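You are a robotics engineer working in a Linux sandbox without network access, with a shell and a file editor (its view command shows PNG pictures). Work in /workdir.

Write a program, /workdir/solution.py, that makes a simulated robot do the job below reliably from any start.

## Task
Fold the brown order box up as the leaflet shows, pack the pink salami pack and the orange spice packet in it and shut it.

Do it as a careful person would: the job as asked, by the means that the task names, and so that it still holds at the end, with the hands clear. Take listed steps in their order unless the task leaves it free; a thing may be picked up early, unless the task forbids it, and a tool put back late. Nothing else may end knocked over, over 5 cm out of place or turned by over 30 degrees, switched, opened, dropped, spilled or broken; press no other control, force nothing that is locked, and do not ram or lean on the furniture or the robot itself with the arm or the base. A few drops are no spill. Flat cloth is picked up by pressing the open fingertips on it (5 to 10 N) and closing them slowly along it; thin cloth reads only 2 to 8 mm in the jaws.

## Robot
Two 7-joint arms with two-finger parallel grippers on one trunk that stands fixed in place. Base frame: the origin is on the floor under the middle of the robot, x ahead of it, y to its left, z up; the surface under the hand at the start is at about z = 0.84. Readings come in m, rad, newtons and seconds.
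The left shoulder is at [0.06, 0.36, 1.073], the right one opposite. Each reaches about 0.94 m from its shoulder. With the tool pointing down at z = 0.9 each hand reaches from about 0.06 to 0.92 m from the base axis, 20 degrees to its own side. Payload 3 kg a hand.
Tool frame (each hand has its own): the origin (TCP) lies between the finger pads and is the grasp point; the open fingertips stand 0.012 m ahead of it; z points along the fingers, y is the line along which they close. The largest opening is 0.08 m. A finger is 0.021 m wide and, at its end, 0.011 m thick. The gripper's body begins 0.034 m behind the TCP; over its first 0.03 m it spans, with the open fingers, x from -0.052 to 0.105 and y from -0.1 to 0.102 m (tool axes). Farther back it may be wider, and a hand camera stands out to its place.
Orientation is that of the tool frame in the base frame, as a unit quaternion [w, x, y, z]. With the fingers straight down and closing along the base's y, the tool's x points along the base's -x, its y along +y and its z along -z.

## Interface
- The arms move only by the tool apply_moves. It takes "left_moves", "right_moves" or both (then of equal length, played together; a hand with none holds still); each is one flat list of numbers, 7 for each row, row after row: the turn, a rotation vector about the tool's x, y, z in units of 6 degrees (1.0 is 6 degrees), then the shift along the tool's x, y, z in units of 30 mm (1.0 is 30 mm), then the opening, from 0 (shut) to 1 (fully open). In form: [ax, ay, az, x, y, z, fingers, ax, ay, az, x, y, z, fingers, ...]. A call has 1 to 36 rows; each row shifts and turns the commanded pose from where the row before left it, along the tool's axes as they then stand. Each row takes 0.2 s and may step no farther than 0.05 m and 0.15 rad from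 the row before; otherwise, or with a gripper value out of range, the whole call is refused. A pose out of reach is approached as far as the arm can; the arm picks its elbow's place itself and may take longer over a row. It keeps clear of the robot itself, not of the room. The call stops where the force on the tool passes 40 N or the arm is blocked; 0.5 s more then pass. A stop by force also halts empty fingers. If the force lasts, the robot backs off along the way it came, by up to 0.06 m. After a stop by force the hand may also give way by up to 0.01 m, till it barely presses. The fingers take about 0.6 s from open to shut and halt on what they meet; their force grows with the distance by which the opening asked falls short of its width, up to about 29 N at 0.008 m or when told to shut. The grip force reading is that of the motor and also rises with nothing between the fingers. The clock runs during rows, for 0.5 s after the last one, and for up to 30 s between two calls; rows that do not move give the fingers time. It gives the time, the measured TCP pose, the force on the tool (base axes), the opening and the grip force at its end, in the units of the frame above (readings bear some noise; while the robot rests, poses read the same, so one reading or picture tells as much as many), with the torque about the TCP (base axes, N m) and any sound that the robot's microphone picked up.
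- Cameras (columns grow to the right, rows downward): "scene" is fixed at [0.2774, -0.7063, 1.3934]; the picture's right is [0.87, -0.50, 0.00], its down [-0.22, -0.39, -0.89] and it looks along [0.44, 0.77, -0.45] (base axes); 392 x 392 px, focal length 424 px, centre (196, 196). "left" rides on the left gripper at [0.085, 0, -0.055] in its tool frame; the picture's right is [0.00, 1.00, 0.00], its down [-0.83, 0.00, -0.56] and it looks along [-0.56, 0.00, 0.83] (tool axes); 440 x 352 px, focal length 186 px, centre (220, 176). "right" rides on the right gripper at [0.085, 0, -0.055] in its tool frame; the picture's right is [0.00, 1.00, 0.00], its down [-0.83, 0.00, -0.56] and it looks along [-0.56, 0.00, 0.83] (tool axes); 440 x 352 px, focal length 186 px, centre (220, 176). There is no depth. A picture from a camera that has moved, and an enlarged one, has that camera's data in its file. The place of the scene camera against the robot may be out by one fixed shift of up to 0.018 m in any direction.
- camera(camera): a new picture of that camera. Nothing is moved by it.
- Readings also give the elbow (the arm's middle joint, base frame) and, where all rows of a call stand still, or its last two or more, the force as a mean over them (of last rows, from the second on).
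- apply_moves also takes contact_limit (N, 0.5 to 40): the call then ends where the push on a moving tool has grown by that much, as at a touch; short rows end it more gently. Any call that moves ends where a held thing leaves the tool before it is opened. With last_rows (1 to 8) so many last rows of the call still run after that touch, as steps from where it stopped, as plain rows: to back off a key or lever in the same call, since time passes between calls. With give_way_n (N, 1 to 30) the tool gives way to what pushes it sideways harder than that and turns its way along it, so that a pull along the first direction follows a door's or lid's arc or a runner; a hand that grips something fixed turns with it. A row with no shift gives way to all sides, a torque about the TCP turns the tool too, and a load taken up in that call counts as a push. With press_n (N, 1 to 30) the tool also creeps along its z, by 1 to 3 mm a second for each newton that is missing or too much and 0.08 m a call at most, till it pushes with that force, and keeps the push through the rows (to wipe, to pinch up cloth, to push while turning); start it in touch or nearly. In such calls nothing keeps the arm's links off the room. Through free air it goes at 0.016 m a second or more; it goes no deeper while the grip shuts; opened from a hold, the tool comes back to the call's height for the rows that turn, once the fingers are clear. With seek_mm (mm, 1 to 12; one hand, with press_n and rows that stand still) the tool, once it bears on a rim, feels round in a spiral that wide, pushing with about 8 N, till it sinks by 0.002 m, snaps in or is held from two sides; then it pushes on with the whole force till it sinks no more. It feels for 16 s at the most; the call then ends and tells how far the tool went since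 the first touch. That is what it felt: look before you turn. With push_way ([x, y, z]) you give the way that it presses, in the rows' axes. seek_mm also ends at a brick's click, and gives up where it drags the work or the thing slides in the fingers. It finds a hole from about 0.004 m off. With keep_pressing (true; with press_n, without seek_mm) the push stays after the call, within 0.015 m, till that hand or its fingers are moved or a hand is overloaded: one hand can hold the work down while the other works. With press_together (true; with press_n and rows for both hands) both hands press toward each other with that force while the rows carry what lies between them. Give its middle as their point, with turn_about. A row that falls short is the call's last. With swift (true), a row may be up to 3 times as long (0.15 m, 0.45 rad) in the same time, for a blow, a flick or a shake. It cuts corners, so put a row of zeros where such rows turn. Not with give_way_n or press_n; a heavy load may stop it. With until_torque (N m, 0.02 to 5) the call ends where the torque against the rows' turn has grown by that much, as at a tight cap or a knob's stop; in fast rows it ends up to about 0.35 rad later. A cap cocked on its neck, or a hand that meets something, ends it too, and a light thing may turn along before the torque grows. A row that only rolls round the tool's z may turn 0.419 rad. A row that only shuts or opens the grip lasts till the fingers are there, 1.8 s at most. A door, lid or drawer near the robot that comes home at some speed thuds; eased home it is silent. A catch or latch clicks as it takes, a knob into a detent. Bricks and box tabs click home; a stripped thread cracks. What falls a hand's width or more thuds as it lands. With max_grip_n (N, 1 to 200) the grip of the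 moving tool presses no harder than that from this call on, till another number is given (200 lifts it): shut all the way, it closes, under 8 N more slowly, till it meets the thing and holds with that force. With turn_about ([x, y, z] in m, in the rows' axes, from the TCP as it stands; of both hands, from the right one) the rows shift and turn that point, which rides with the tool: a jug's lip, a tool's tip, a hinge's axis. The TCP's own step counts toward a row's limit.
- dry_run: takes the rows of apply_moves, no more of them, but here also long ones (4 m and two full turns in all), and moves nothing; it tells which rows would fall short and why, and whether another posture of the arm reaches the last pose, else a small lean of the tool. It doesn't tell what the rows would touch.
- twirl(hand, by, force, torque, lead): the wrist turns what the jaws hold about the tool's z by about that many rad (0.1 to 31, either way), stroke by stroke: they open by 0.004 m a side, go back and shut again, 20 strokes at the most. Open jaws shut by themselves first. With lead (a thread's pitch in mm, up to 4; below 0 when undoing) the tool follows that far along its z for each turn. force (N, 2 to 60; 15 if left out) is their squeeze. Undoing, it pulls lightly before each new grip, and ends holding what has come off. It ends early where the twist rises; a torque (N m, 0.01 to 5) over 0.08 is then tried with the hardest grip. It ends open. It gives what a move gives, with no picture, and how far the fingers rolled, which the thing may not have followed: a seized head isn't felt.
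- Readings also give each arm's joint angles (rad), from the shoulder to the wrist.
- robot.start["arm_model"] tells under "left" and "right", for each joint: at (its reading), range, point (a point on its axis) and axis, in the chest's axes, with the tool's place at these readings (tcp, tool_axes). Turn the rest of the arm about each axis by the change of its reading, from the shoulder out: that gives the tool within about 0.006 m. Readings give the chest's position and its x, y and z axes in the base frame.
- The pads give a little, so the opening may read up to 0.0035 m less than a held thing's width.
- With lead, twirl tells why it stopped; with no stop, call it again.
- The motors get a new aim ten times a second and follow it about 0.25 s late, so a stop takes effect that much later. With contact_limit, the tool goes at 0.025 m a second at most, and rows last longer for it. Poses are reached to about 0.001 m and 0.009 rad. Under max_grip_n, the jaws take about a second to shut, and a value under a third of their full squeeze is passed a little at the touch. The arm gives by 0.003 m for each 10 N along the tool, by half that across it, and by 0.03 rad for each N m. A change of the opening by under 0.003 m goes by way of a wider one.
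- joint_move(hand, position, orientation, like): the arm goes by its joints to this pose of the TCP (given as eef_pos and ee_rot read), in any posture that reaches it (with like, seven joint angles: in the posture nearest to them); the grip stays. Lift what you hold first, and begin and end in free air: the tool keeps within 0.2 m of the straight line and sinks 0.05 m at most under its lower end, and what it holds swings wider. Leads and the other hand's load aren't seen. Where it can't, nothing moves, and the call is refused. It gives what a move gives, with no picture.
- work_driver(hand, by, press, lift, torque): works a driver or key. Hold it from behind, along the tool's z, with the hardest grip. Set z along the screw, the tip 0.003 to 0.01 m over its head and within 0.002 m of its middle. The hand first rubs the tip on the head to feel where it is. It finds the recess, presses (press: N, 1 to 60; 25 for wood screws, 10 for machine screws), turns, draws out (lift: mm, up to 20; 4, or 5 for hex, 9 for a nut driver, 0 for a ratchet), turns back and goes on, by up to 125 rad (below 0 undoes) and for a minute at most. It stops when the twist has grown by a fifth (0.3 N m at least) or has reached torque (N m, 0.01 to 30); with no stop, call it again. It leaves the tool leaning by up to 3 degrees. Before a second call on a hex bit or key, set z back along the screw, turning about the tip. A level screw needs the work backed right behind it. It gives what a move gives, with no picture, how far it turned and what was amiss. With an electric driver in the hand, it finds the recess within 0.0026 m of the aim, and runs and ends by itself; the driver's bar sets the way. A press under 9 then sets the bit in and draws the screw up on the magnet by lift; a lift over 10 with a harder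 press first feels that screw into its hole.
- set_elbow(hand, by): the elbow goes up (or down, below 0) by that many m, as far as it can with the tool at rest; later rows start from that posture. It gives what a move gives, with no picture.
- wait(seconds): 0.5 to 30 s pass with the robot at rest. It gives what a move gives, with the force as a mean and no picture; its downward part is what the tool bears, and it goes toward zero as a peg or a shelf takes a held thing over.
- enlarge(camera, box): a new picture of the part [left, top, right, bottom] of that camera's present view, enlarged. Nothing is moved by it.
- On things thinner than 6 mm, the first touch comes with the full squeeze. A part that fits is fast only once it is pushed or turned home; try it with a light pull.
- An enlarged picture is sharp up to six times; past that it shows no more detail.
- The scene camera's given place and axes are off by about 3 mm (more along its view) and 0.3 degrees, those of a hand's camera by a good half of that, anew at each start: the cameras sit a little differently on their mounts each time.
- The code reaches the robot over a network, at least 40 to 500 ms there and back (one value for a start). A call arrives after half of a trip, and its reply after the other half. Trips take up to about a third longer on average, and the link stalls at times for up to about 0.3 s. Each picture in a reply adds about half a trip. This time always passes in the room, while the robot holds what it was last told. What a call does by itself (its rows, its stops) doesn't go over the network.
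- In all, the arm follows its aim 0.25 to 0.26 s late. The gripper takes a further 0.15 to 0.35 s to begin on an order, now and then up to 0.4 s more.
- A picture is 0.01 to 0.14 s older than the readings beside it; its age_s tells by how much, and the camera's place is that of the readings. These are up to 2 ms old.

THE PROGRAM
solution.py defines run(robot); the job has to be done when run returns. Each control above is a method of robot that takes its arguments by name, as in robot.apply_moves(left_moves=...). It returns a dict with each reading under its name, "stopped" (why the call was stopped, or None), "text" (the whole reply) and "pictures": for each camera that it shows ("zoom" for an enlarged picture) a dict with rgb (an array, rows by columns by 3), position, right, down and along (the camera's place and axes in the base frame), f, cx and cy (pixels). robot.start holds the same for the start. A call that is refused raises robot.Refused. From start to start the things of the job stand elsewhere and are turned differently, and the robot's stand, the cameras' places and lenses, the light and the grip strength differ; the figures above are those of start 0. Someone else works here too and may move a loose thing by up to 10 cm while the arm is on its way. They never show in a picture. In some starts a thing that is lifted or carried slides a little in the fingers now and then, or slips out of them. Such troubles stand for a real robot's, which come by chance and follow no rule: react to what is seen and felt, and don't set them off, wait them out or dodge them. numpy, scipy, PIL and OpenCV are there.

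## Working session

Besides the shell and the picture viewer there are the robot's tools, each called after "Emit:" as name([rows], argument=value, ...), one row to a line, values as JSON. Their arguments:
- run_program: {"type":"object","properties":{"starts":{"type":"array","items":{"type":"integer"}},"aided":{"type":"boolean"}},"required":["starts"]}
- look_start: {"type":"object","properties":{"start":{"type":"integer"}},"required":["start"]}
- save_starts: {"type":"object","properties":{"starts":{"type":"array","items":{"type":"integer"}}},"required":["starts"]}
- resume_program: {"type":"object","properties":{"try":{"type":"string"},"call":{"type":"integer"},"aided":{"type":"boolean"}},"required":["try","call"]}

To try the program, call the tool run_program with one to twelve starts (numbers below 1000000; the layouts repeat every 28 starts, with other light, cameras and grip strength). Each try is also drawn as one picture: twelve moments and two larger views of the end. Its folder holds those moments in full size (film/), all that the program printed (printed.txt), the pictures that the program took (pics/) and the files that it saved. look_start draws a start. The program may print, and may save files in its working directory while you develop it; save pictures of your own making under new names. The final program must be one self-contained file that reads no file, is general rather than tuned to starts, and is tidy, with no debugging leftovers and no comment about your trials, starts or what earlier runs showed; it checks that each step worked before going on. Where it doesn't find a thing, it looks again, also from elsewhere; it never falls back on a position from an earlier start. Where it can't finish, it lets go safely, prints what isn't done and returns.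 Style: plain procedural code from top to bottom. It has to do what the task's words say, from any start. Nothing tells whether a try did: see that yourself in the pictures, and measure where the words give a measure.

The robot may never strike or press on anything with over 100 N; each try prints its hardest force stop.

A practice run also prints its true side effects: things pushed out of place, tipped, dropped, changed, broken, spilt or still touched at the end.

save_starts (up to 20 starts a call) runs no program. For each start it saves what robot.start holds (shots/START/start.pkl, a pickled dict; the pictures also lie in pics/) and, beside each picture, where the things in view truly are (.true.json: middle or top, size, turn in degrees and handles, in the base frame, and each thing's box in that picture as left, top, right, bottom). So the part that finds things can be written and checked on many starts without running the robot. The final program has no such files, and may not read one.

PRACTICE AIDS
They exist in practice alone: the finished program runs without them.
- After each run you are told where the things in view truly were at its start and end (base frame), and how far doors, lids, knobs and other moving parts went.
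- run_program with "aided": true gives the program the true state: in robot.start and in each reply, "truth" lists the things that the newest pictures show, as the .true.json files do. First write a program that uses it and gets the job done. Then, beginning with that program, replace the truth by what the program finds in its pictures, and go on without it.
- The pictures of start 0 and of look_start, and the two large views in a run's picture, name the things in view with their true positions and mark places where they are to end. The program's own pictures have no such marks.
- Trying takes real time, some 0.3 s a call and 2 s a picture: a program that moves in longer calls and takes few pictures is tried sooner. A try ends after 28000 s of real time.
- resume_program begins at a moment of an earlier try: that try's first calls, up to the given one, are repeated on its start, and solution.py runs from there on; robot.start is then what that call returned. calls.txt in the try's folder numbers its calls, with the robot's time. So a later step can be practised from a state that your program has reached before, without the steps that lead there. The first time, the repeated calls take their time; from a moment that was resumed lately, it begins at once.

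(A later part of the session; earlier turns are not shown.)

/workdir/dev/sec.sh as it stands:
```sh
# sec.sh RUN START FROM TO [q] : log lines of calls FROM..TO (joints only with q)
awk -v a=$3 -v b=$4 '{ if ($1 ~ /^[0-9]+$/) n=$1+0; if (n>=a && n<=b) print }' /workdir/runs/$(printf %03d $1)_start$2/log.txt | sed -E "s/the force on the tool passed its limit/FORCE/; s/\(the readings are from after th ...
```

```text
truly, at the end (base frame, m): brown order box middle [0.61, 0.127, 0.841], turned -88.0 degrees; pink salami pack middle [0.642, -0.174, 0.853], turned -40.0 degrees; brown order box inside top [0.614, 0.127, 0.843], turned -88.0 degrees; orange spice packet middle [0.703, -0.119, 0.852], turned -49.0 degrees; brown order box right lid wing middle [0.687, 0.054, 0.947], turned to 92.7 degrees (shut 90.0, open 0.0); brown order box left wall top middle [0.606, 0.212, 0.903], turned to 89.7 degrees (shut 90.0, open 0.0); brown order box left lid wing middle [0.694, 0.229, 0.93], turned to 0.1 degrees (shut 90.0, open 0.0); brown order box right wall top middle [0.613, 0.042, 0.902], turned to 92.7 degrees (shut 90.0, open 0.0); brown order box left outer wall middle [0.606, 0.215, 0.872], turned to 89.5 degrees (shut 90.0, open 0.0); brown order box left front ear middle [0.579, 0.211, 0.871], turned to 89.3 degrees (shut 90.0, open 0.0); brown order box left inner wall middle [0.606, 0.208, 0.873], turned to 89.6 degrees (shut 90.0, open 0.0); brown order box right back ear middle [0.643, 0.043, 0.872], turned to 89.3 degrees (shut 90.0, open 0.0); small steel tray middle [0.67, -0.146, 0.846], turned -44.0 degrees; brown order box tuck flap middle [0.755, 0.133, 0.974], turned to -1.0 degrees (shut 90.0, open 0.0); brown order box right outer wall middle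 [0.613, 0.038, 0.872], turned to 89.5 degrees (shut 90.0, open 0.0); brown order box right inner wall middle [0.613, 0.046, 0.873], turned to 86.6 degrees (shut 90.0, open 0.0)
truly, parts that move: brown order box left front ear turns from 90 (shut) to 0 (open) degrees: -0 at the start, -26.2 to 165.1 on the way, 89.3 at the end; brown order box left wall top turns from 90 (shut) to 0 (open) degrees: -0 at the start, -0.1 to 94.6 on the way, 89.7 at the end; brown order box left outer wall turns from 90 (shut) to 0 (open) degrees: -0 at the start, -1.4 to 90.4 on the way, 89.5 at the end; brown order box left inner wall turns from 90 (shut) to 0 (open) degrees: -0 at the start, -0 to 109.8 on the way, 89.6 at the end; brown order box front wall turns from 90 (shut) to 0 (open) degrees: -0 at the start, -0.2 to 149.3 on the way, 87.4 at the end; brown order box left back ear turns from 90 (shut) to 0 (open) degrees: 0 at the start, -4 to 162.8 on the way, 89.3 at the end; brown order box right inner wall turns from 90 (shut) to 0 (open) degrees: -0 at the start, -0 to 110.2 on the way, 86.6 at the end; brown order box back wall turns from 90 (shut) to 0 (open) degrees: -0 at the start, -0 to 138.3 on the way, 83.6 at the end
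prepare_right_wing: the right wing does not stay folded
prepare_right_wing: the right hand did not get hold of the wing
prepare_right_wing: the right hand did not get hold of the wing
Not done: prepare right wing, prepare left wing, prepare tuck, pack salami, pack spice, shut lid

start 21: the program ran to its end; ended at 1004 s after 950 calls; force stops 1, the hardest at 49 N; side effects: none; picture: runs/065_start21/film.png
truly, at the start (base frame, m): brown order box middle [0.704, 0.385, 0.841], turned -65.0 degrees; pink salami pack middle [0.649, -0.096, 0.853], turned 26.0 degrees; brown order box inside top [0.708, 0.386, 0.843], turned -65.0 degrees; orange spice packet middle [0.623, -0.018, 0.852], turned 17.0 degrees; brown order box left front ear middle [0.591, 0.447, 0.841], turned to -0.0 degrees (shut 90.0, open 0.0); brown order box front wall middle [0.635, 0.352, 0.841], turned to 0.0 degrees (shut 90.0, open 0.0); small steel tray middle [0.634, -0.059, 0.846], turned 22.0 degrees; brown order box right front ear middle [0.681, 0.257, 0.841], turned to -0.0 degrees (shut 90.0, open 0.0); brown order box left outer wall middle [0.654, 0.492, 0.841], turned to -0.0 degrees (shut 90.0, open 0.0); brown order box left wall top middle [0.639, 0.523, 0.841], turned to -0.0 degrees (shut 90.0, open 0.0); order box leaflet middle [0.86, -0.047, 0.973], turned -90.0 degrees; brown order box left inner wall middle [0.625, 0.553, 0.841], turned to -0.0 degrees (shut 90.0, open 0.0); brown order box right outer wall middle [0.755, 0.277, 0.841], turned to -0.0 degrees (shut 90.0, open 0.0); brown order box left back ear middle [0.728, 0.512, 0.841], turned to 0.0 degrees (shut 90.0, open 0.0); brown order box back wall middle [0.774, 0.417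, 0.841], turned to -0.0 degrees (shut 90.0, open 0.0); brown order box right wall top middle [0.769, 0.246, 0.841], turned to -0.0 degrees (shut 90.0, open 0.0)
truly, at the end (base frame, m): brown order box left wall top middle [0.608, 0.315, 0.903], turned to 87.7 degrees (shut 90.0, open 0.0); brown order box right wall top middle [0.588, 0.146, 0.903], turned to 87.3 degrees (shut 90.0, open 0.0); brown order box left lid wing middle [0.611, 0.306, 0.881], turned to 92.0 degrees (shut 90.0, open 0.0); brown order box right lid wing middle [0.593, 0.154, 0.881], turned to 90.9 degrees (shut 90.0, open 0.0); brown order box left outer wall middle [0.608, 0.319, 0.872], turned to 89.5 degrees (shut 90.0, open 0.0); brown order box right outer wall middle [0.587, 0.143, 0.872], turned to 89.5 degrees (shut 90.0, open 0.0); brown order box left inner wall middle [0.607, 0.312, 0.873], turned to 91.6 degrees (shut 90.0, open 0.0); brown order box right inner wall middle [0.588, 0.15, 0.873], turned to 92.0 degrees (shut 90.0, open 0.0); brown order box lid middle [0.602, 0.23, 0.903], turned to 92.3 degrees (shut 90.0, open 0.0); small steel tray middle [0.634, -0.059, 0.846], turned 22.0 degrees; order box leaflet middle [0.86, -0.047, 0.973], turned -90.0 degrees; brown order box back wall middle [0.645, 0.225, 0.872], turned to 87.6 degrees (shut 90.0, open 0.0); brown order box tuck flap middle [0.556, 0.236, 0.876], turned to 86.4 degrees (shut 90.0, open 0.0); brown order box front wall middle [0.549, 0.237, 0.872], turned to 84.7 degrees (shut 90.0, open 0.0)
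truly, parts that move: brown order box left front ear turns from 90 (shut) to 0 (open) degrees: -0 at the start, -24.1 to 164 on the way, 89.3 at the end; brown order box front wall turns from 90 (shut) to 0 (open) degrees: 0 at the start, 0 to 148.6 on the way, 84.7 at the end; brown order box right front ear turns from 90 (shut) to 0 (open) degrees: -0 at the start, -24.1 to 161.2 on the way, 89.3 at the end; brown order box left outer wall turns from 90 (shut) to 0 (open) degrees: -0 at the start, -1.5 to 90.4 on the way, 89.5 at the end; brown order box left wall top turns from 90 (shut) to 0 (open) degrees: -0 at the start, -0.1 to 92 on the way, 87.7 at the end; brown order box left inner wall turns from 90 (shut) to 0 (open) degrees: -0 at the start, -0.1 to 110.3 on the way, 91.6 at the end; brown order box right outer wall turns from 90 (shut) to 0 (open) degrees: -0 at the start, -0.2 to 90.4 on the way, 89.5 at the end; brown order box left back ear turns from 90 (shut) to 0 (open) degrees: 0 at the start, -3.5 to 165.6 on the way, 89.4 at the end
shut_lid: the left hand was stopped: stopped in row 20 (left hand): the force on the tool passed its limit at 49 N (the readings are from after the stop); the commanded pose is now the measured one
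shut_lid: the lid does not stay shut
shut_lid: the lid does not stay shut
Not done: shut lid
```

```bash
cd /workdir/dev; for s in 14 7; do n=$(grep "== shut_lid" ../runs/065_start$s/log.txt | awk '{print $4}'); echo "#### $s"; sh sec.sh 65 $s $n 2000 | sed -E 's/ \| (salami|spice).*//' | cut -c1-190; done
```

```text
#### 14
 738 go_near:529 L -176,20,348.2 F1,-0,1 w79.8 | FW=87 BW=83 L=-37 TF=44 LW=91 RW=90 | box 0,-1,1
 740 swing_to:468 L -176,20,348.2 F0,0,-0 w79.8 | FW=87 BW=83 L=-37 TF=44 LW=91 RW=90 | box 0,-1,1
 743 go_near:529 R 176,21,349.0 F-0,1,-1 w79.8 | L=-37 TF=44 LW=91 RW=90 | box 0,-1,1
 FIT29 lr 588,178,-91.5 FW=87 BW=82 L=-37 TF=45 LW=94 RW=90 m0.29 || err 1.1,-0.2,-0.5 LW+3
 747 hold_wall_top:1338 R 88,-4,85.3 F-0,1,0 w55.3 | FW=87 BW=83 L=-37 TF=44 LW=91 RW=90 | box -0,-1,0
 749 hold_wall_top:1339 R 89,-5,69.8 F-1,0,0 w55.3 | FW=87 BW=83 L=-37 TF=44 LW=91 RW=90 | box -0,-1,0
 751 bear_down:492 R 88,-5,63.1 F2,-5,19 w55.7 | FW=87 BW=83 L=-37 TF=44 RW=90 | box -1,-1,0
 753 go_near:529 L -177,19,348.5 F0,-0,-1 w79.8 | FW=87 BW=83 L=-37 TF=44 RW=90 | box -1,-1,0
 755 swing_to:468 L -177,19,348.4 F-1,-0,-0 w79.8 | FW=87 BW=83 L=-37 TF=44 RW=90 | box -1,-1,0
 FIT30 l 588,179,-91.5 FW=87 BW=82 L=-37 TF=44 LW=94 RW=91 m0.23 || err 1.1,0.2,-0.5 
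 759 bring_lid_over:1351 L -30,156,200.0 F0,0,0 w4.1 | FW=87 BW=83 L=-37 TF=44 LW=91 RW=90 | box 0,-1,1
 761 bring_lid_over:1352 L -12,156,118.8 F-2,2,3 w3.9 | FW=87 BW=83 L=-55 TF=66 LW=91 RW=90 | box 0,-1,1
 763 bring_lid_over:1354 L -10,40,153.9 F0,-0,6 w4.2 | FW=87 BW=82 L=19 TF=68 LW=91 RW=90 | box 0,-1,1
PRINT shut_lid: the left hand was stopped: stopped in row 21 (left hand): FORCE at 42 N 
 765 ease_off:497 L -10,40,155.8 F-0,-0,1 w4.1 | FW=87 BW=82 L=20 TF=64 LW=91 RW=90 | box 0,-1,1
 767 let_go:1422 L -10,40,155.1 F-0,-0,1 w20.3 | FW=87 BW=82 L=23 TF=61 LW=91 RW=90 | box 0,-1,1
 769 let_go:1426 L -201,35,208.8 F1,-0,-0 w20.3 | FW=87 BW=82 L=6 TF=55 LW=91 RW=90 | box 0,-1,1
 771 ease_off:497 R 89,-3,63.2 F-1,0,0 w55.3 | FW=87 BW=82 L=6 TF=55 LW=91 RW=90 | box 0,-1,1
 773 let_go:1422 R 89,-3,63.2 F0,0,0 w71.7 | FW=87 BW=82 L=6 TF=55 LW=91 RW=90 | box 0,-1,1
 775 let_go:1426 R 193,-1,210.8 F0,-0,-1 w71.7 | L=6 TF=55 LW=91 RW=90 | box -0,-0,1
 777 go_near:529 L -176,19,349.2 F0,0,0 w79.6 | FW=87 BW=82 L=6 TF=55 LW=91 RW=90 | box 0,-1,1
 780 go_near:529 R 176,19,346.7 F-0,1,-1 w79.8 | L=6 TF=55 LW=91 RW=90 | box -0,-0,1
 FIT31 lr 589,180,-91.2 FW=87 BW=102 L=-27 TF=70 LW=94 RW=91 m0.37 || err 0.9,0.3,-0.2 BW+20 L-33 TF+15 LW+3
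 784 go_near:529 L -176,21,348.4 F-0,-0,0 w79.6 | BW=82 L=6 TF=55 LW=91 RW=90 | box 0,-1,0
 787 go_near:529 R 177,20,348.3 F-0,0,-1 w79.8 | FW=87 BW=82 L=6 TF=55 LW=91 RW=90 | box 0,-1,0
 FIT32 lr 591,179,-91.3 FW=85 BW=90 L=-5 TF=60 LW=94 RW=91 m0.36 || err 3.0,-0.1,-0.3 BW+8 L-11 TF+5 LW+3
 791 hold_wall_top:1338 R 89,-7,82.6 F0,-0,-1 w56.0 | FW=87 BW=82 L=6 TF=55 LW=91 RW=90 | box -0,-3,0
 793 hold_wall_top:1339 R 89,-6,68.9 F0,0,-0 w56.0 | FW=87 BW=82 L=6 TF=55 LW=91 RW=90 | box -0,-3,0
 795 bear_down:492 R 89,-6,63.0 F1,-3,19 w55.6 | FW=87 BW=82 L=6 TF=55 LW=91 RW=90 | box -0,-3,0
 797 go_near:529 L -177,20,348.1 F-0,-0,0 w79.6 | FW=87 BW=82 L=6 TF=55 LW=91 RW=90 | box -0,-3,0
 FIT33 l 589,179,-91.5 FW=87 BW=83 L=4 TF=57 LW=93 RW=92 m0.27 || err 0.9,0.1,-0.5 
 801 bring_lid_over:1351 L -30,53,199.8 F0,-0,0 w4.3 | FW=87 BW=82 L=6 TF=55 LW=91 RW=90 | box -0,-1,1
 803 bring_lid_over:1352 L -9,94,162.8 F-0,-1,1 w4.3 | FW=87 BW=82 L=-6 TF=56 LW=91 RW=90 | box 0,-1,1
 805 bring_lid_over:1354 L -10,29,148.6 F-1,-2,6 w4.7 | FW=87 BW=81 L=30 TF=65 LW=91 RW=90 | box -1,0,1
 807 bring_lid_over:1354 L -10,-14,77.4 F-1,-0,4 w3.5 | FW=87 BW=82 L=89 TF=41 LW=91 RW=90 | box -5,17,-9
 809 bring_lid_over:1355 L -10,27,128.8 F1,-2,3 w3.6 | FW=87 BW=82 L=52 TF=44 LW=91 RW=90 | box -6,19,-10
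 811 bring_lid_over:1356 L -40,36,197.8 F0,-0,0 w3.1 | FW=87 BW=82 L=44 TF=44 LW=91 RW=90 | box -6,19,-10
 813 go_near:529 L -177,20,348.7 F1,-0,-0 w79.6 | FW=87 BW=82 L=44 TF=44 LW=91 RW=90 | box -6,19,-10
 FIT34 l 605,186,-104.2 FW=89 BW=81 L=42 TF=51 LW=93 RW=92 m0.29 || err -2.7,1.7,-2.2 TF+7
 817 guide_tuck_in:1367 L -10,11,155.1 F0,0,0 w79.6 | FW=87 BW=82 L=44 TF=44 LW=91 RW=90 | box 1,3,2
 819 guide_tuck_in:1368 L -10,14,95.5 F-2,-1,0 w80.0 | FW=87 BW=82 L=62 TF=83 LW=91 RW=90 | box -0,15,-1
 821 guide_tuck_in:1370 L -9,5,72.8 F0,-1,1 w79.9 | FW=87 BW=82 L=74 TF=78 LW=91 RW=90 | box -0,15,-1
 823 guide_tuck_in:1371 L -10,-5,76.2 F0,1,0 w79.9 | FW=87 BW=82 L=72 TF=67 LW=91 RW=90 | box -0,15,-1
 825 guide_tuck_in:1372 L -10,-6,135.0 F-1,-0,1 w79.8 | FW=87 BW=82 L=44 TF=56 LW=91 RW=90 | box -0,15,-1
 827 go_near:529 L -177,20,348.8 F-0,-0,-1 w79.8 | FW=87 BW=82 L=44 TF=56 LW=91 RW=90 | box -0,15,-1
 FIT35 l 618,183,-105.5 FW=89 BW=81 L=46 TF=57 LW=93 RW=91 m0.30 || err -0.8,0.2,-0.5 
PRINT shut_lid: the tuck did not go in behind the front wall
 831 ease_off:497 L -177,2,348.6 F0,-0,-0 w79.8 | FW=87 BW=82 L=44 TF=56 LW=91 RW=90 | box -0,1,1
 833 let_go:1422 L -177,2,348.6 F-0,0,-0 w79.8 | FW=87 BW=82 L=44 TF=56 LW=91 RW=90 | box -0,1,1
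 835 let_go:1426 L -202,1,396.5 F-1,1,0 w79.8 | FW=87 BW=82 L=44 TF=56 LW=91 RW=90 | box -0,1,1
 837 ease_off:497 R 99,-7,62.8 F0,1,0 w56.2 | FW=87 BW=82 L=44 TF=56 LW=91 RW=90 | box -0,1,1
 839 let_go:1422 R 99,-7,63.2 F-0,0,0 w71.9 | FW=87 BW=82 L=44 TF=56 LW=91 RW=90 | box -1,3,2
 841 let_go:1426 R 193,19,210.9 F0,-1,-0 w71.9 | FW=87 BW=82 L=44 TF=56 LW=91 RW=90 | box -1,3,2
 843 go_near:529 L -177,18,348.6 F-0,-0,-0 w79.8 | FW=87 BW=82 L=44 TF=56 LW=91 RW=90 | box -1,3,2
 846 go_near:529 R 177,22,348.3 F0,-0,-0 w80.0 | FW=87 BW=82 L=44 TF=56 LW=91 RW=90 | box -1,3,2
 FIT36 lr 622,182,-104.0 FW=88 BW=83 L=44 TF=57 LW=93 RW=91 m0.37 || err 1.0,-0.6,0.0 LW+3
 850 go_near:529 L -177,19,347.6 F-0,0,0 w79.8 | FW=87 BW=82 L=44 TF=56 LW=91 RW=90 | box -0,-1,-0
 853 go_near:529 R 176,19,348.3 F0,0,0 w80.0 | FW=87 BW=82 L=44 TF=56 LW=91 RW=90 | box -0,-1,-0
 FIT37 lr 623,182,-103.6 FW=87 BW=84 L=44 TF=57 LW=93 RW=91 m0.36 || err 1.7,-1.2,0.4 LW+3
 857 hold_wall_top:1338 R 89,-7,82.3 F-0,1,-0 w55.9 | FW=87 BW=82 L=44 TF=56 LW=91 RW=90 | box -1,-2,-0
 859 hold_wall_top:1339 R 89,-7,68.4 F0,0,0 w55.9 | FW=87 BW=82 L=44 TF=56 LW=91 RW=90 | box -1,-2,-0
 861 bear_down:492 R 88,-6,62.5 F2,-3,19 w55.7 | FW=87 BW=82 L=44 TF=56 LW=91 RW=90 | box -1,-2,-0
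 863 go_near:529 L -176,20,348.0 F-0,-0,0 w79.8 | FW=87 BW=82 L=44 TF=56 LW=91 RW=90 | box -1,-2,-0
 FIT38 l 624,182,-103.8 FW=86 BW=85 L=42 TF=57 LW=93 RW=91 m0.28 || err 2.5,-0.7,0.2 LW+3
 867 guide_tuck_in:1367 L -9,-1,145.7 F-0,0,0 w79.8 | FW=87 BW=82 L=44 TF=56 LW=91 RW=90 | box -0,-2,-0
 869 guide_tuck_in:1368 L -10,13,93.8 F-0,-3,2 w79.9 | FW=87 BW=82 L=54 TF=112 LW=91 RW=90 | box -0,-2,-0
 871 guide_tuck_in:1370 L -9,4,71.2 F-2,-2,0 w79.8 | FW=87 BW=82 L=70 TF=105 LW=91 RW=90 | box -0,-2,-0
 873 guide_tuck_in:1371 L -9,-6,75.5 F0,-0,1 w79.9 | FW=87 BW=82 L=70 TF=94 LW=91 RW=90 | box -0,-2,-0
 875 guide_tuck_in:1372 L -10,-5,135.7 F-0,-1,0 w79.9 | FW=87 BW=82 L=70 TF=94 LW=91 RW=90 | box -0,-2,-0
 877 go_near:529 L -178,20,346.4 F-0,0,0 w79.9 | FW=87 BW=82 L=69 TF=94 LW=91 RW=90 | box -0,-2,-0
 FIT39 l 625,182,-103.5 FW=87 BW=84 L=68 TF=92 LW=93 RW=91 m0.35 || err 2.7,-1.2,0.5 LW+3
 881 press_lid_down:1380 L -9,3,102.4 F0,-2,0 w4.3 | FW=87 BW=82 L=68 TF=94 LW=91 RW=90 | box -1,-3,-0
 883 press_lid_down:1381 L -10,-7,62.6 F-1,1,4 w4.4 | FW=82 BW=82 L=99 TF=79 LW=91 RW=90 | box -1,-3,-0
 885 press_lid_down:1382 L -10,-6,121.6 F-1,-0,1 w4.3 | FW=82 BW=82 L=88 TF=86 LW=91 RW=90 | box -1,-3,-0
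 887 square_back_wall:1389 L -11,84,50.1 F-1,-1,0 w4.3 | FW=82 BW=82 L=88 TF=86 LW=91 RW=90 | box -1,-3,-0
 889 square_back_wall:1390 L -10,62,51.3 F-0,2,-0 w4.1 | FW=82 BW=87 L=83 TF=91 LW=91 RW=90 | box -1,-3,-0
 891 square_back_wall:1391 L -10,68,51.3 F-0,-0,0 w4.5 | FW=82 BW=87 L=83 TF=92 LW=91 RW=90 | box -1,-3,1
 893 square_back_wall:1392 L -10,83,109.4 F-0,-0,-0 w4.5 | FW=82 BW=87 L=83 TF=92 LW=91 RW=90 | box -1,-3,-0
 895 ease_off:497 R 90,-7,62.1 F1,3,6 w56.0 | FW=82 BW=87 L=83 TF=92 LW=91 RW=90 | box -1,-3,-0
 897 shut_lid:1410 R 157,-9,149.6 F-0,1,0 w56.0 | FW=82 BW=87 L=83 TF=92 LW=91 RW=90 | box -1,-3,-0
 899 go_near:529 L -175,20,349.4 F0,-1,1 w79.7 | FW=82 BW=87 L=83 TF=92 LW=91 RW=90 | box -1,-3,-0
 901 swing_to:468 L -177,21,348.0 F-1,-0,0 w79.7 | FW=82 BW=87 L=83 TF=92 LW=91 RW=90 | box -1,-3,-0
 904 go_near:529 R 179,20,348.1 F-0,-0,0 w79.7 | FW=82 BW=87 L=83 TF=92 LW=91 RW=90 | box -1,-3,-0
 FIT40 lr 624,183,-103.5 FW=82 BW=87 L=82 TF=74 LW=93 RW=91 m0.47 || TF-17 LW+3
PRINT shut_lid: the lid does not stay shut
 908 ease_off:497 L -175,22,348.3 F0,-0,0 w79.7 | FW=82 BW=87 L=83 TF=92 LW=91 RW=90
 910 let_go:1422 L -175,22,348.3 F-0,0,0 w79.7 | FW=82 BW=87 L=83 TF=92 LW=91 RW=90
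 912 let_go:1426 L -207,19,395.1 F-0,0,-1 w79.7 | FW=82 BW=87 L=83 TF=92 LW=91 RW=90
 914 ease_off:497 R 179,22,348.2 F0,-0,0 w79.7 | FW=82 BW=87 L=83 TF=92 LW=91 RW=90
 916 let_go:1422 R 179,22,348.2 F-0,0,0 w79.7 | FW=82 BW=87 L=83 TF=92 LW=91 RW=90
 918 let_go:1426 R 196,21,395.2 F0,-1,-0 w79.7 | FW=82 BW=87 L=83 TF=92 LW=91 RW=90
PRINT Not done: shut lid
== end call 919 t=920.0 real 2905s
#### 7
 762 go_near:529 L -177,20,348.6 F0,0,0 w80.0 | FW=87 BW=82 L=-37 TF=43 LW=91 RW=91 | box -1,-0,1
 765 go_near:529 R 174,21,351.0 F-0,0,0 w79.5 | L=-37 TF=43 LW=91 RW=91 | box -1,-0,1
 FIT30 lr 610,160,-88.3 FW=88 BW=80 L=-34 TF=43 LW=90 RW=91 m0.29 || err 0.7,-1.2,-0.3 
 769 hold_wall_top:1338 R 88,-5,84.7 F-0,0,0 w55.9 | FW=87 BW=82 L=-37 TF=43 LW=91 RW=91 | box -1,-1,0
 771 hold_wall_top:1339 R 88,-6,69.6 F1,0,-0 w55.9 | FW=87 BW=82 L=-37 TF=43 RW=91 | box -1,-1,0
 773 bear_down:492 R 88,-5,62.6 F1,-3,19 w55.6 | FW=87 BW=82 L=-36 TF=43 RW=91 | box -1,-1,0
 775 go_near:529 L -176,21,348.1 F0,0,0 w80.0 | FW=87 BW=82 L=-36 TF=43 RW=91 | box -1,-1,0
 FIT31 l 610,160,-88.3 FW=88 BW=80 L=-34 TF=43 LW=90 RW=92 m0.26 || err 0.3,-0.9,-0.3 
 779 bring_lid_over:1351 L -31,158,198.2 F-1,-1,-0 w4.5 | FW=87 BW=82 L=-36 TF=43 LW=91 RW=91 | box -1,-0,0
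 781 bring_lid_over:1352 L -14,159,117.9 F-3,2,3 w4.3 | FW=87 BW=82 L=-55 TF=67 LW=91 RW=91 | box -1,0,0
 783 bring_lid_over:1354 L -14,43,155.5 F-1,2,6 w4.6 | FW=87 BW=82 L=20 TF=68 LW=91 RW=91 | box -1,2,-1
PRINT shut_lid: the left hand was stopped: stopped in row 22 (left hand): FORCE at 43 N 
 785 ease_off:497 L -13,41,155.6 F-0,1,2 w4.5 | FW=87 BW=82 L=20 TF=64 LW=91 RW=91 | box -1,2,-1
 787 let_go:1422 L -14,42,156.0 F0,0,1 w20.5 | FW=87 BW=82 L=23 TF=60 LW=91 RW=91 | box -2,1,-1
 789 let_go:1426 L -197,46,206.4 F0,0,0 w20.5 | FW=87 BW=82 L=6 TF=55 LW=91 RW=91 | box -2,1,-1
 791 ease_off:497 R 88,-3,63.2 F1,0,-0 w55.7 | FW=87 BW=82 L=6 TF=55 LW=91 RW=91 | box -2,1,-1
 793 let_go:1422 R 88,-3,62.9 F0,-0,0 w71.8 | FW=87 BW=82 L=6 TF=55 LW=91 RW=91 | box -2,1,-1
 795 let_go:1426 R 191,-5,211.2 F-0,1,-0 w71.8 | L=6 TF=55 LW=91 RW=91 | box -2,1,-1
 797 go_near:529 L -177,21,348.5 F-0,-0,-0 w80.3 | FW=87 BW=82 L=6 TF=55 LW=91 RW=91 | box -2,1,-1
 800 go_near:529 R 176,18,347.2 F1,1,1 w80.0 | L=6 TF=55 LW=91 RW=91 | box -2,1,-1
 FIT32 lr 613,161,-88.8 FW=86 BW=85 TF=58 LW=90 RW=93 m0.35 || err 2.2,-0.8,0.2 BW+4 L-5 TF+3
 804 go_near:529 L -175,19,349.0 F-0,0,0 w80.3 | BW=82 L=6 TF=55 LW=91 RW=91 | box -1,-2,-0
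 807 go_near:529 R 177,20,348.4 F-1,-1,1 w80.0 | L=6 TF=55 LW=91 RW=91 | box -1,-2,-0
 FIT33 lr 612,161,-88.7 FW=87 BW=81 L=7 TF=55 LW=90 RW=92 m0.36 || err 0.9,-0.9,0.3 
 811 hold_wall_top:1338 R 88,-7,83.0 F-0,-1,-0 w55.6 | FW=87 BW=82 L=6 TF=55 LW=91 RW=91 | box -1,-1,-0
 813 hold_wall_top:1339 R 88,-5,68.9 F1,0,-0 w55.6 | FW=87 BW=82 L=6 TF=55 LW=91 RW=91 | box -1,-1,-0
 815 bear_down:492 R 87,-5,63.3 F1,-3,19 w55.4 | FW=87 BW=82 L=6 TF=55 LW=91 RW=91 | box -1,-1,-0
 817 go_near:529 L -177,19,348.1 F-0,1,1 w80.3 | FW=87 BW=82 L=6 TF=55 LW=91 RW=91 | box -1,-1,-0
 FIT34 l 611,161,-89.0 FW=88 BW=81 L=7 TF=56 LW=89 RW=92 m0.32 || err -0.1,-0.8,-0.0 
 821 bring_lid_over:1351 L -30,54,200.5 F0,-0,0 w3.3 | FW=87 BW=82 L=6 TF=55 LW=91 RW=91 | box -1,0,0
 823 bring_lid_over:1352 L -10,93,160.7 F-0,-0,-0 w3.3 | FW=87 BW=82 L=-6 TF=57 LW=91 RW=91 | box -1,1,0
 825 bring_lid_over:1354 L -12,-14,77.4 F-1,1,4 w3.7 | FW=87 BW=82 L=90 TF=38 LW=91 RW=91 | box -6,18,-10
 827 bring_lid_over:1355 L -11,29,127.3 F-1,-1,1 w3.3 | FW=87 BW=82 L=54 TF=45 LW=91 RW=91 | box -7,21,-12
 829 bring_lid_over:1356 L -42,37,198.5 F-1,-0,0 w3.4 | FW=87 BW=82 L=46 TF=45 LW=91 RW=91 | box -7,21,-12
 831 go_near:529 L -175,21,347.7 F0,-0,-1 w79.9 | FW=87 BW=82 L=46 TF=45 LW=91 RW=91 | box -7,21,-12
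 FIT35 l 631,168,-101.8 FW=88 BW=81 L=44 TF=58 LW=89 RW=92 m0.33 || err -1.2,-0.9,-0.8 TF+12
 835 guide_tuck_in:1367 L -11,4,146.4 F-1,-0,-0 w79.9 | FW=87 BW=82 L=46 TF=48 LW=91 RW=91 | box -1,1,1
 837 guide_tuck_in:1368 L -10,13,95.0 F1,-2,1 w80.0 | FW=87 BW=82 L=57 TF=104 LW=91 RW=91 | box -2,2,1
 839 guide_tuck_in:1370 L -10,4,71.8 F1,-2,0 w80.0 | FW=87 BW=82 L=73 TF=96 LW=91 RW=91 | box -2,2,-0
 841 guide_tuck_in:1371 L -9,-5,76.4 F-0,0,-0 w79.9 | FW=87 BW=82 L=73 TF=94 LW=91 RW=91 | box -2,3,-0
 843 guide_tuck_in:1372 L -10,-4,136.1 F-0,0,-2 w79.9 | FW=87 BW=82 L=73 TF=94 LW=91 RW=91 | box -2,3,-0
 845 go_near:529 L -174,19,348.6 F-0,0,-1 w79.9 | FW=87 BW=82 L=73 TF=94 LW=91 RW=91 | box -2,3,-0
 FIT36 l 635,167,-101.3 FW=88 BW=82 L=73 TF=106 LW=89 RW=92 m0.41 || err 0.9,-1.9,0.7 TF+12
 849 press_lid_down:1380 L -9,1,97.3 F-0,0,-0 w3.8 | FW=87 BW=82 L=73 TF=94 LW=91 RW=91 | box -2,-1,-1
 851 press_lid_down:1381 L -8,-6,63.1 F-1,1,3 w4.2 | FW=86 BW=82 L=99 TF=79 LW=91 RW=91 | box -2,-1,-1
 853 press_lid_down:1382 L -9,-6,122.3 F-0,-0,1 w4.1 | FW=86 BW=82 L=99 TF=80 LW=91 RW=91 | box -2,-1,-1
 855 square_back_wall:1389 L -8,84,52.0 F0,0,1 w4.1 | FW=86 BW=82 L=99 TF=80 LW=91 RW=91 | box -2,-1,-1
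 857 square_back_wall:1390 L -9,60,53.5 F1,3,1 w3.3 | FW=86 BW=90 L=91 TF=88 LW=91 RW=91 | box -2,-2,0
 859 square_back_wall:1391 L -9,68,53.1 F0,-0,-1 w4.2 | FW=86 BW=89 L=91 TF=88 LW=91 RW=91 | box -2,-2,0
 861 square_back_wall:1392 L -10,82,110.1 F-0,0,-1 w4.2 | FW=86 BW=89 L=91 TF=88 LW=91 RW=91 | box -2,-2,0
 863 ease_off:497 R 97,-5,60.6 F-0,3,8 w56.1 | FW=86 BW=89 L=90 TF=88 LW=91 RW=91 | box -2,-2,0
 865 shut_lid:1410 R 166,-5,146.9 F0,-0,-1 w56.0 | FW=86 BW=89 L=90 TF=88 LW=91 RW=91 | box -2,-2,0
 867 go_near:529 L -175,18,350.1 F1,1,-0 w80.2 | FW=86 BW=89 L=90 TF=88 LW=91 RW=91 | box -2,-2,0
 870 go_near:529 R 175,20,345.2 F-1,-1,-0 w79.7 | FW=86 BW=89 L=90 TF=88 LW=91 RW=91 | box -2,-2,0
 FIT37 lr 634,168,-101.0 FW=88 BW=89 L=82 TF=83 LW=89 RW=92 m0.52 || L-8 TF-6
PRINT shut_lid: the lid does not stay shut
 874 ease_off:497 L -175,21,350.0 F0,-0,0 w80.2 | FW=86 BW=89 L=90 TF=88 LW=91 RW=91
 876 let_go:1422 L -174,21,350.0 F0,-0,-0 w80.2 | FW=86 BW=89 L=90 TF=88 LW=91 RW=91
 878 let_go:1426 L -203,19,395.3 F0,0,-0 w80.2 | FW=86 BW=89 L=90 TF=88 LW=91 RW=91
 880 ease_off:497 R 176,20,345.2 F0,0,0 w79.7 | FW=86 BW=89 L=90 TF=88 LW=91 RW=91
 882 let_go:1422 R 176,20,345.2 F-0,0,-0 w79.7 | FW=86 BW=89 L=90 TF=88 LW=91 RW=91
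 884 let_go:1426 R 195,20,394.6 F-1,-1,-0 w79.7 | FW=86 BW=89 L=90 TF=88 LW=91 RW=91
 886 go_near:529 L -177,21,347.7 F0,0,-0 w80.2 | FW=86 BW=89 L=90 TF=88 LW=91 RW=91
 889 go_near:529 R 177,19,348.8 F-0,-1,0 w79.7 | FW=86 BW=89 L=90 TF=88 LW=91 RW=91
 FIT38 lr 634,168,-101.0 FW=89 BW=89 L=83 TF=81 LW=89 RW=92 m0.52 || FW+3 L-8 TF-7
 893 go_near:529 L -177,20,348.1 F-0,0,0 w80.2 | FW=86 BW=89 L=90 TF=88 LW=91 RW=91
 896 go_near:529 R 175,21,348.1 F-0,0,0 w79.7 | FW=86 BW=89 L=90 TF=88 LW=91 RW=91
 FIT39 lr 634,169,-100.9 FW=88 BW=89 L=82 TF=82 LW=89 RW=91 m0.51 || L-8 TF-7
 900 hold_wall_top:1338 R 89,-5,83.9 F0,-0,-1 w55.9 | FW=86 BW=89 L=90 TF=88 LW=91 RW=91
 902 hold_wall_top:1339 R 87,-5,69.1 F-0,0,-1 w55.9 | FW=86 BW=89 L=90 TF=88 LW=91 RW=91
 904 bear_down:492 R 86,-5,64.0 F1,-3,19 w55.7 | FW=86 BW=89 L=90 TF=88 LW=91 RW=91
 906 go_near:529 L -177,20,348.0 F-0,-0,-0 w80.2 | FW=86 BW=89 L=90 TF=88 LW=91 RW=91
 FIT40 l 637,169,-99.7 FW=86 BW=93 L=78 TF=84 LW=89 RW=91 m0.45 || BW+4 L-12 TF-5
 910 press_lid_down:1380 L -11,-17,79.8 F-1,1,0 w3.4 | FW=86 BW=89 L=90 TF=88 LW=91 RW=91
 912 press_lid_down:1381 L -11,-16,63.4 F1,-2,3 w3.0 | FW=86 BW=89 L=92 TF=88 LW=91 RW=91
 914 press_lid_down:1382 L -11,-16,123.2 F-0,0,-0 w3.1 | FW=86 BW=89 L=92 TF=88 LW=91 RW=91
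 916 square_back_wall:1389 L -11,85,51.7 F1,-0,1 w3.1 | FW=86 BW=89 L=92 TF=88 LW=91 RW=91
 918 square_back_wall:1390 L -11,60,52.1 F1,-0,-1 w3.1 | FW=86 BW=89 L=92 TF=88 LW=91 RW=91
 920 square_back_wall:1391 L -11,68,52.2 F1,0,1 w3.1 | FW=86 BW=89 L=92 TF=88 LW=91 RW=91
 922 square_back_wall:1392 L -11,81,108.2 F0,1,-0 w3.1 | FW=86 BW=89 L=92 TF=88 LW=91 RW=91
 924 ease_off:497 R 88,-9,63.4 F1,1,6 w55.4 | FW=86 BW=89 L=92 TF=88 LW=91 RW=91
 926 shut_lid:1410 R 157,-10,151.2 F-1,-0,1 w55.5 | FW=86 BW=89 L=92 TF=88 LW=91 RW=91
 928 go_near:529 L -177,18,345.6 F0,-0,0 w80.0 | FW=86 BW=89 L=92 TF=88 LW=91 RW=91
 931 go_near:529 R 177,19,347.6 F-0,-0,0 w79.7 | FW=86 BW=89 L=92 TF=88 LW=91 RW=91
 FIT41 lr 635,169,-100.9 FW=87 BW=89 L=82 TF=82 LW=89 RW=91 m0.51 || L-9 TF-5
PRINT shut_lid: the lid does not stay shut
 935 ease_off:497 R 176,26,347.1 F-0,-1,-0 w79.7 | FW=86 BW=89 L=92 TF=88 LW=91 RW=91
 937 let_go:1422 R 176,26,347.1 F0,-0,-0 w79.7 | FW=86 BW=89 L=92 TF=88 LW=91 RW=91
 939 let_go:1426 R 193,27,394.7 F1,1,0 w79.7 | FW=86 BW=89 L=92 TF=88 LW=91 RW=91
 941 ease_off:497 L -178,17,345.1 F-0,-0,-0 w80.0 | FW=86 BW=89 L=92 TF=88 LW=91 RW=91
 943 let_go:1422 L -178,17,345.1 F-0,0,0 w80.0 | FW=86 BW=89 L=92 TF=88 LW=91 RW=91
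 945 let_go:1426 L -201,17,394.0 F-0,0,0 w80.0 | FW=86 BW=89 L=92 TF=88 LW=91 RW=91
PRINT Not done: shut lid
== end call 946 t=961.5 real 3035s
```

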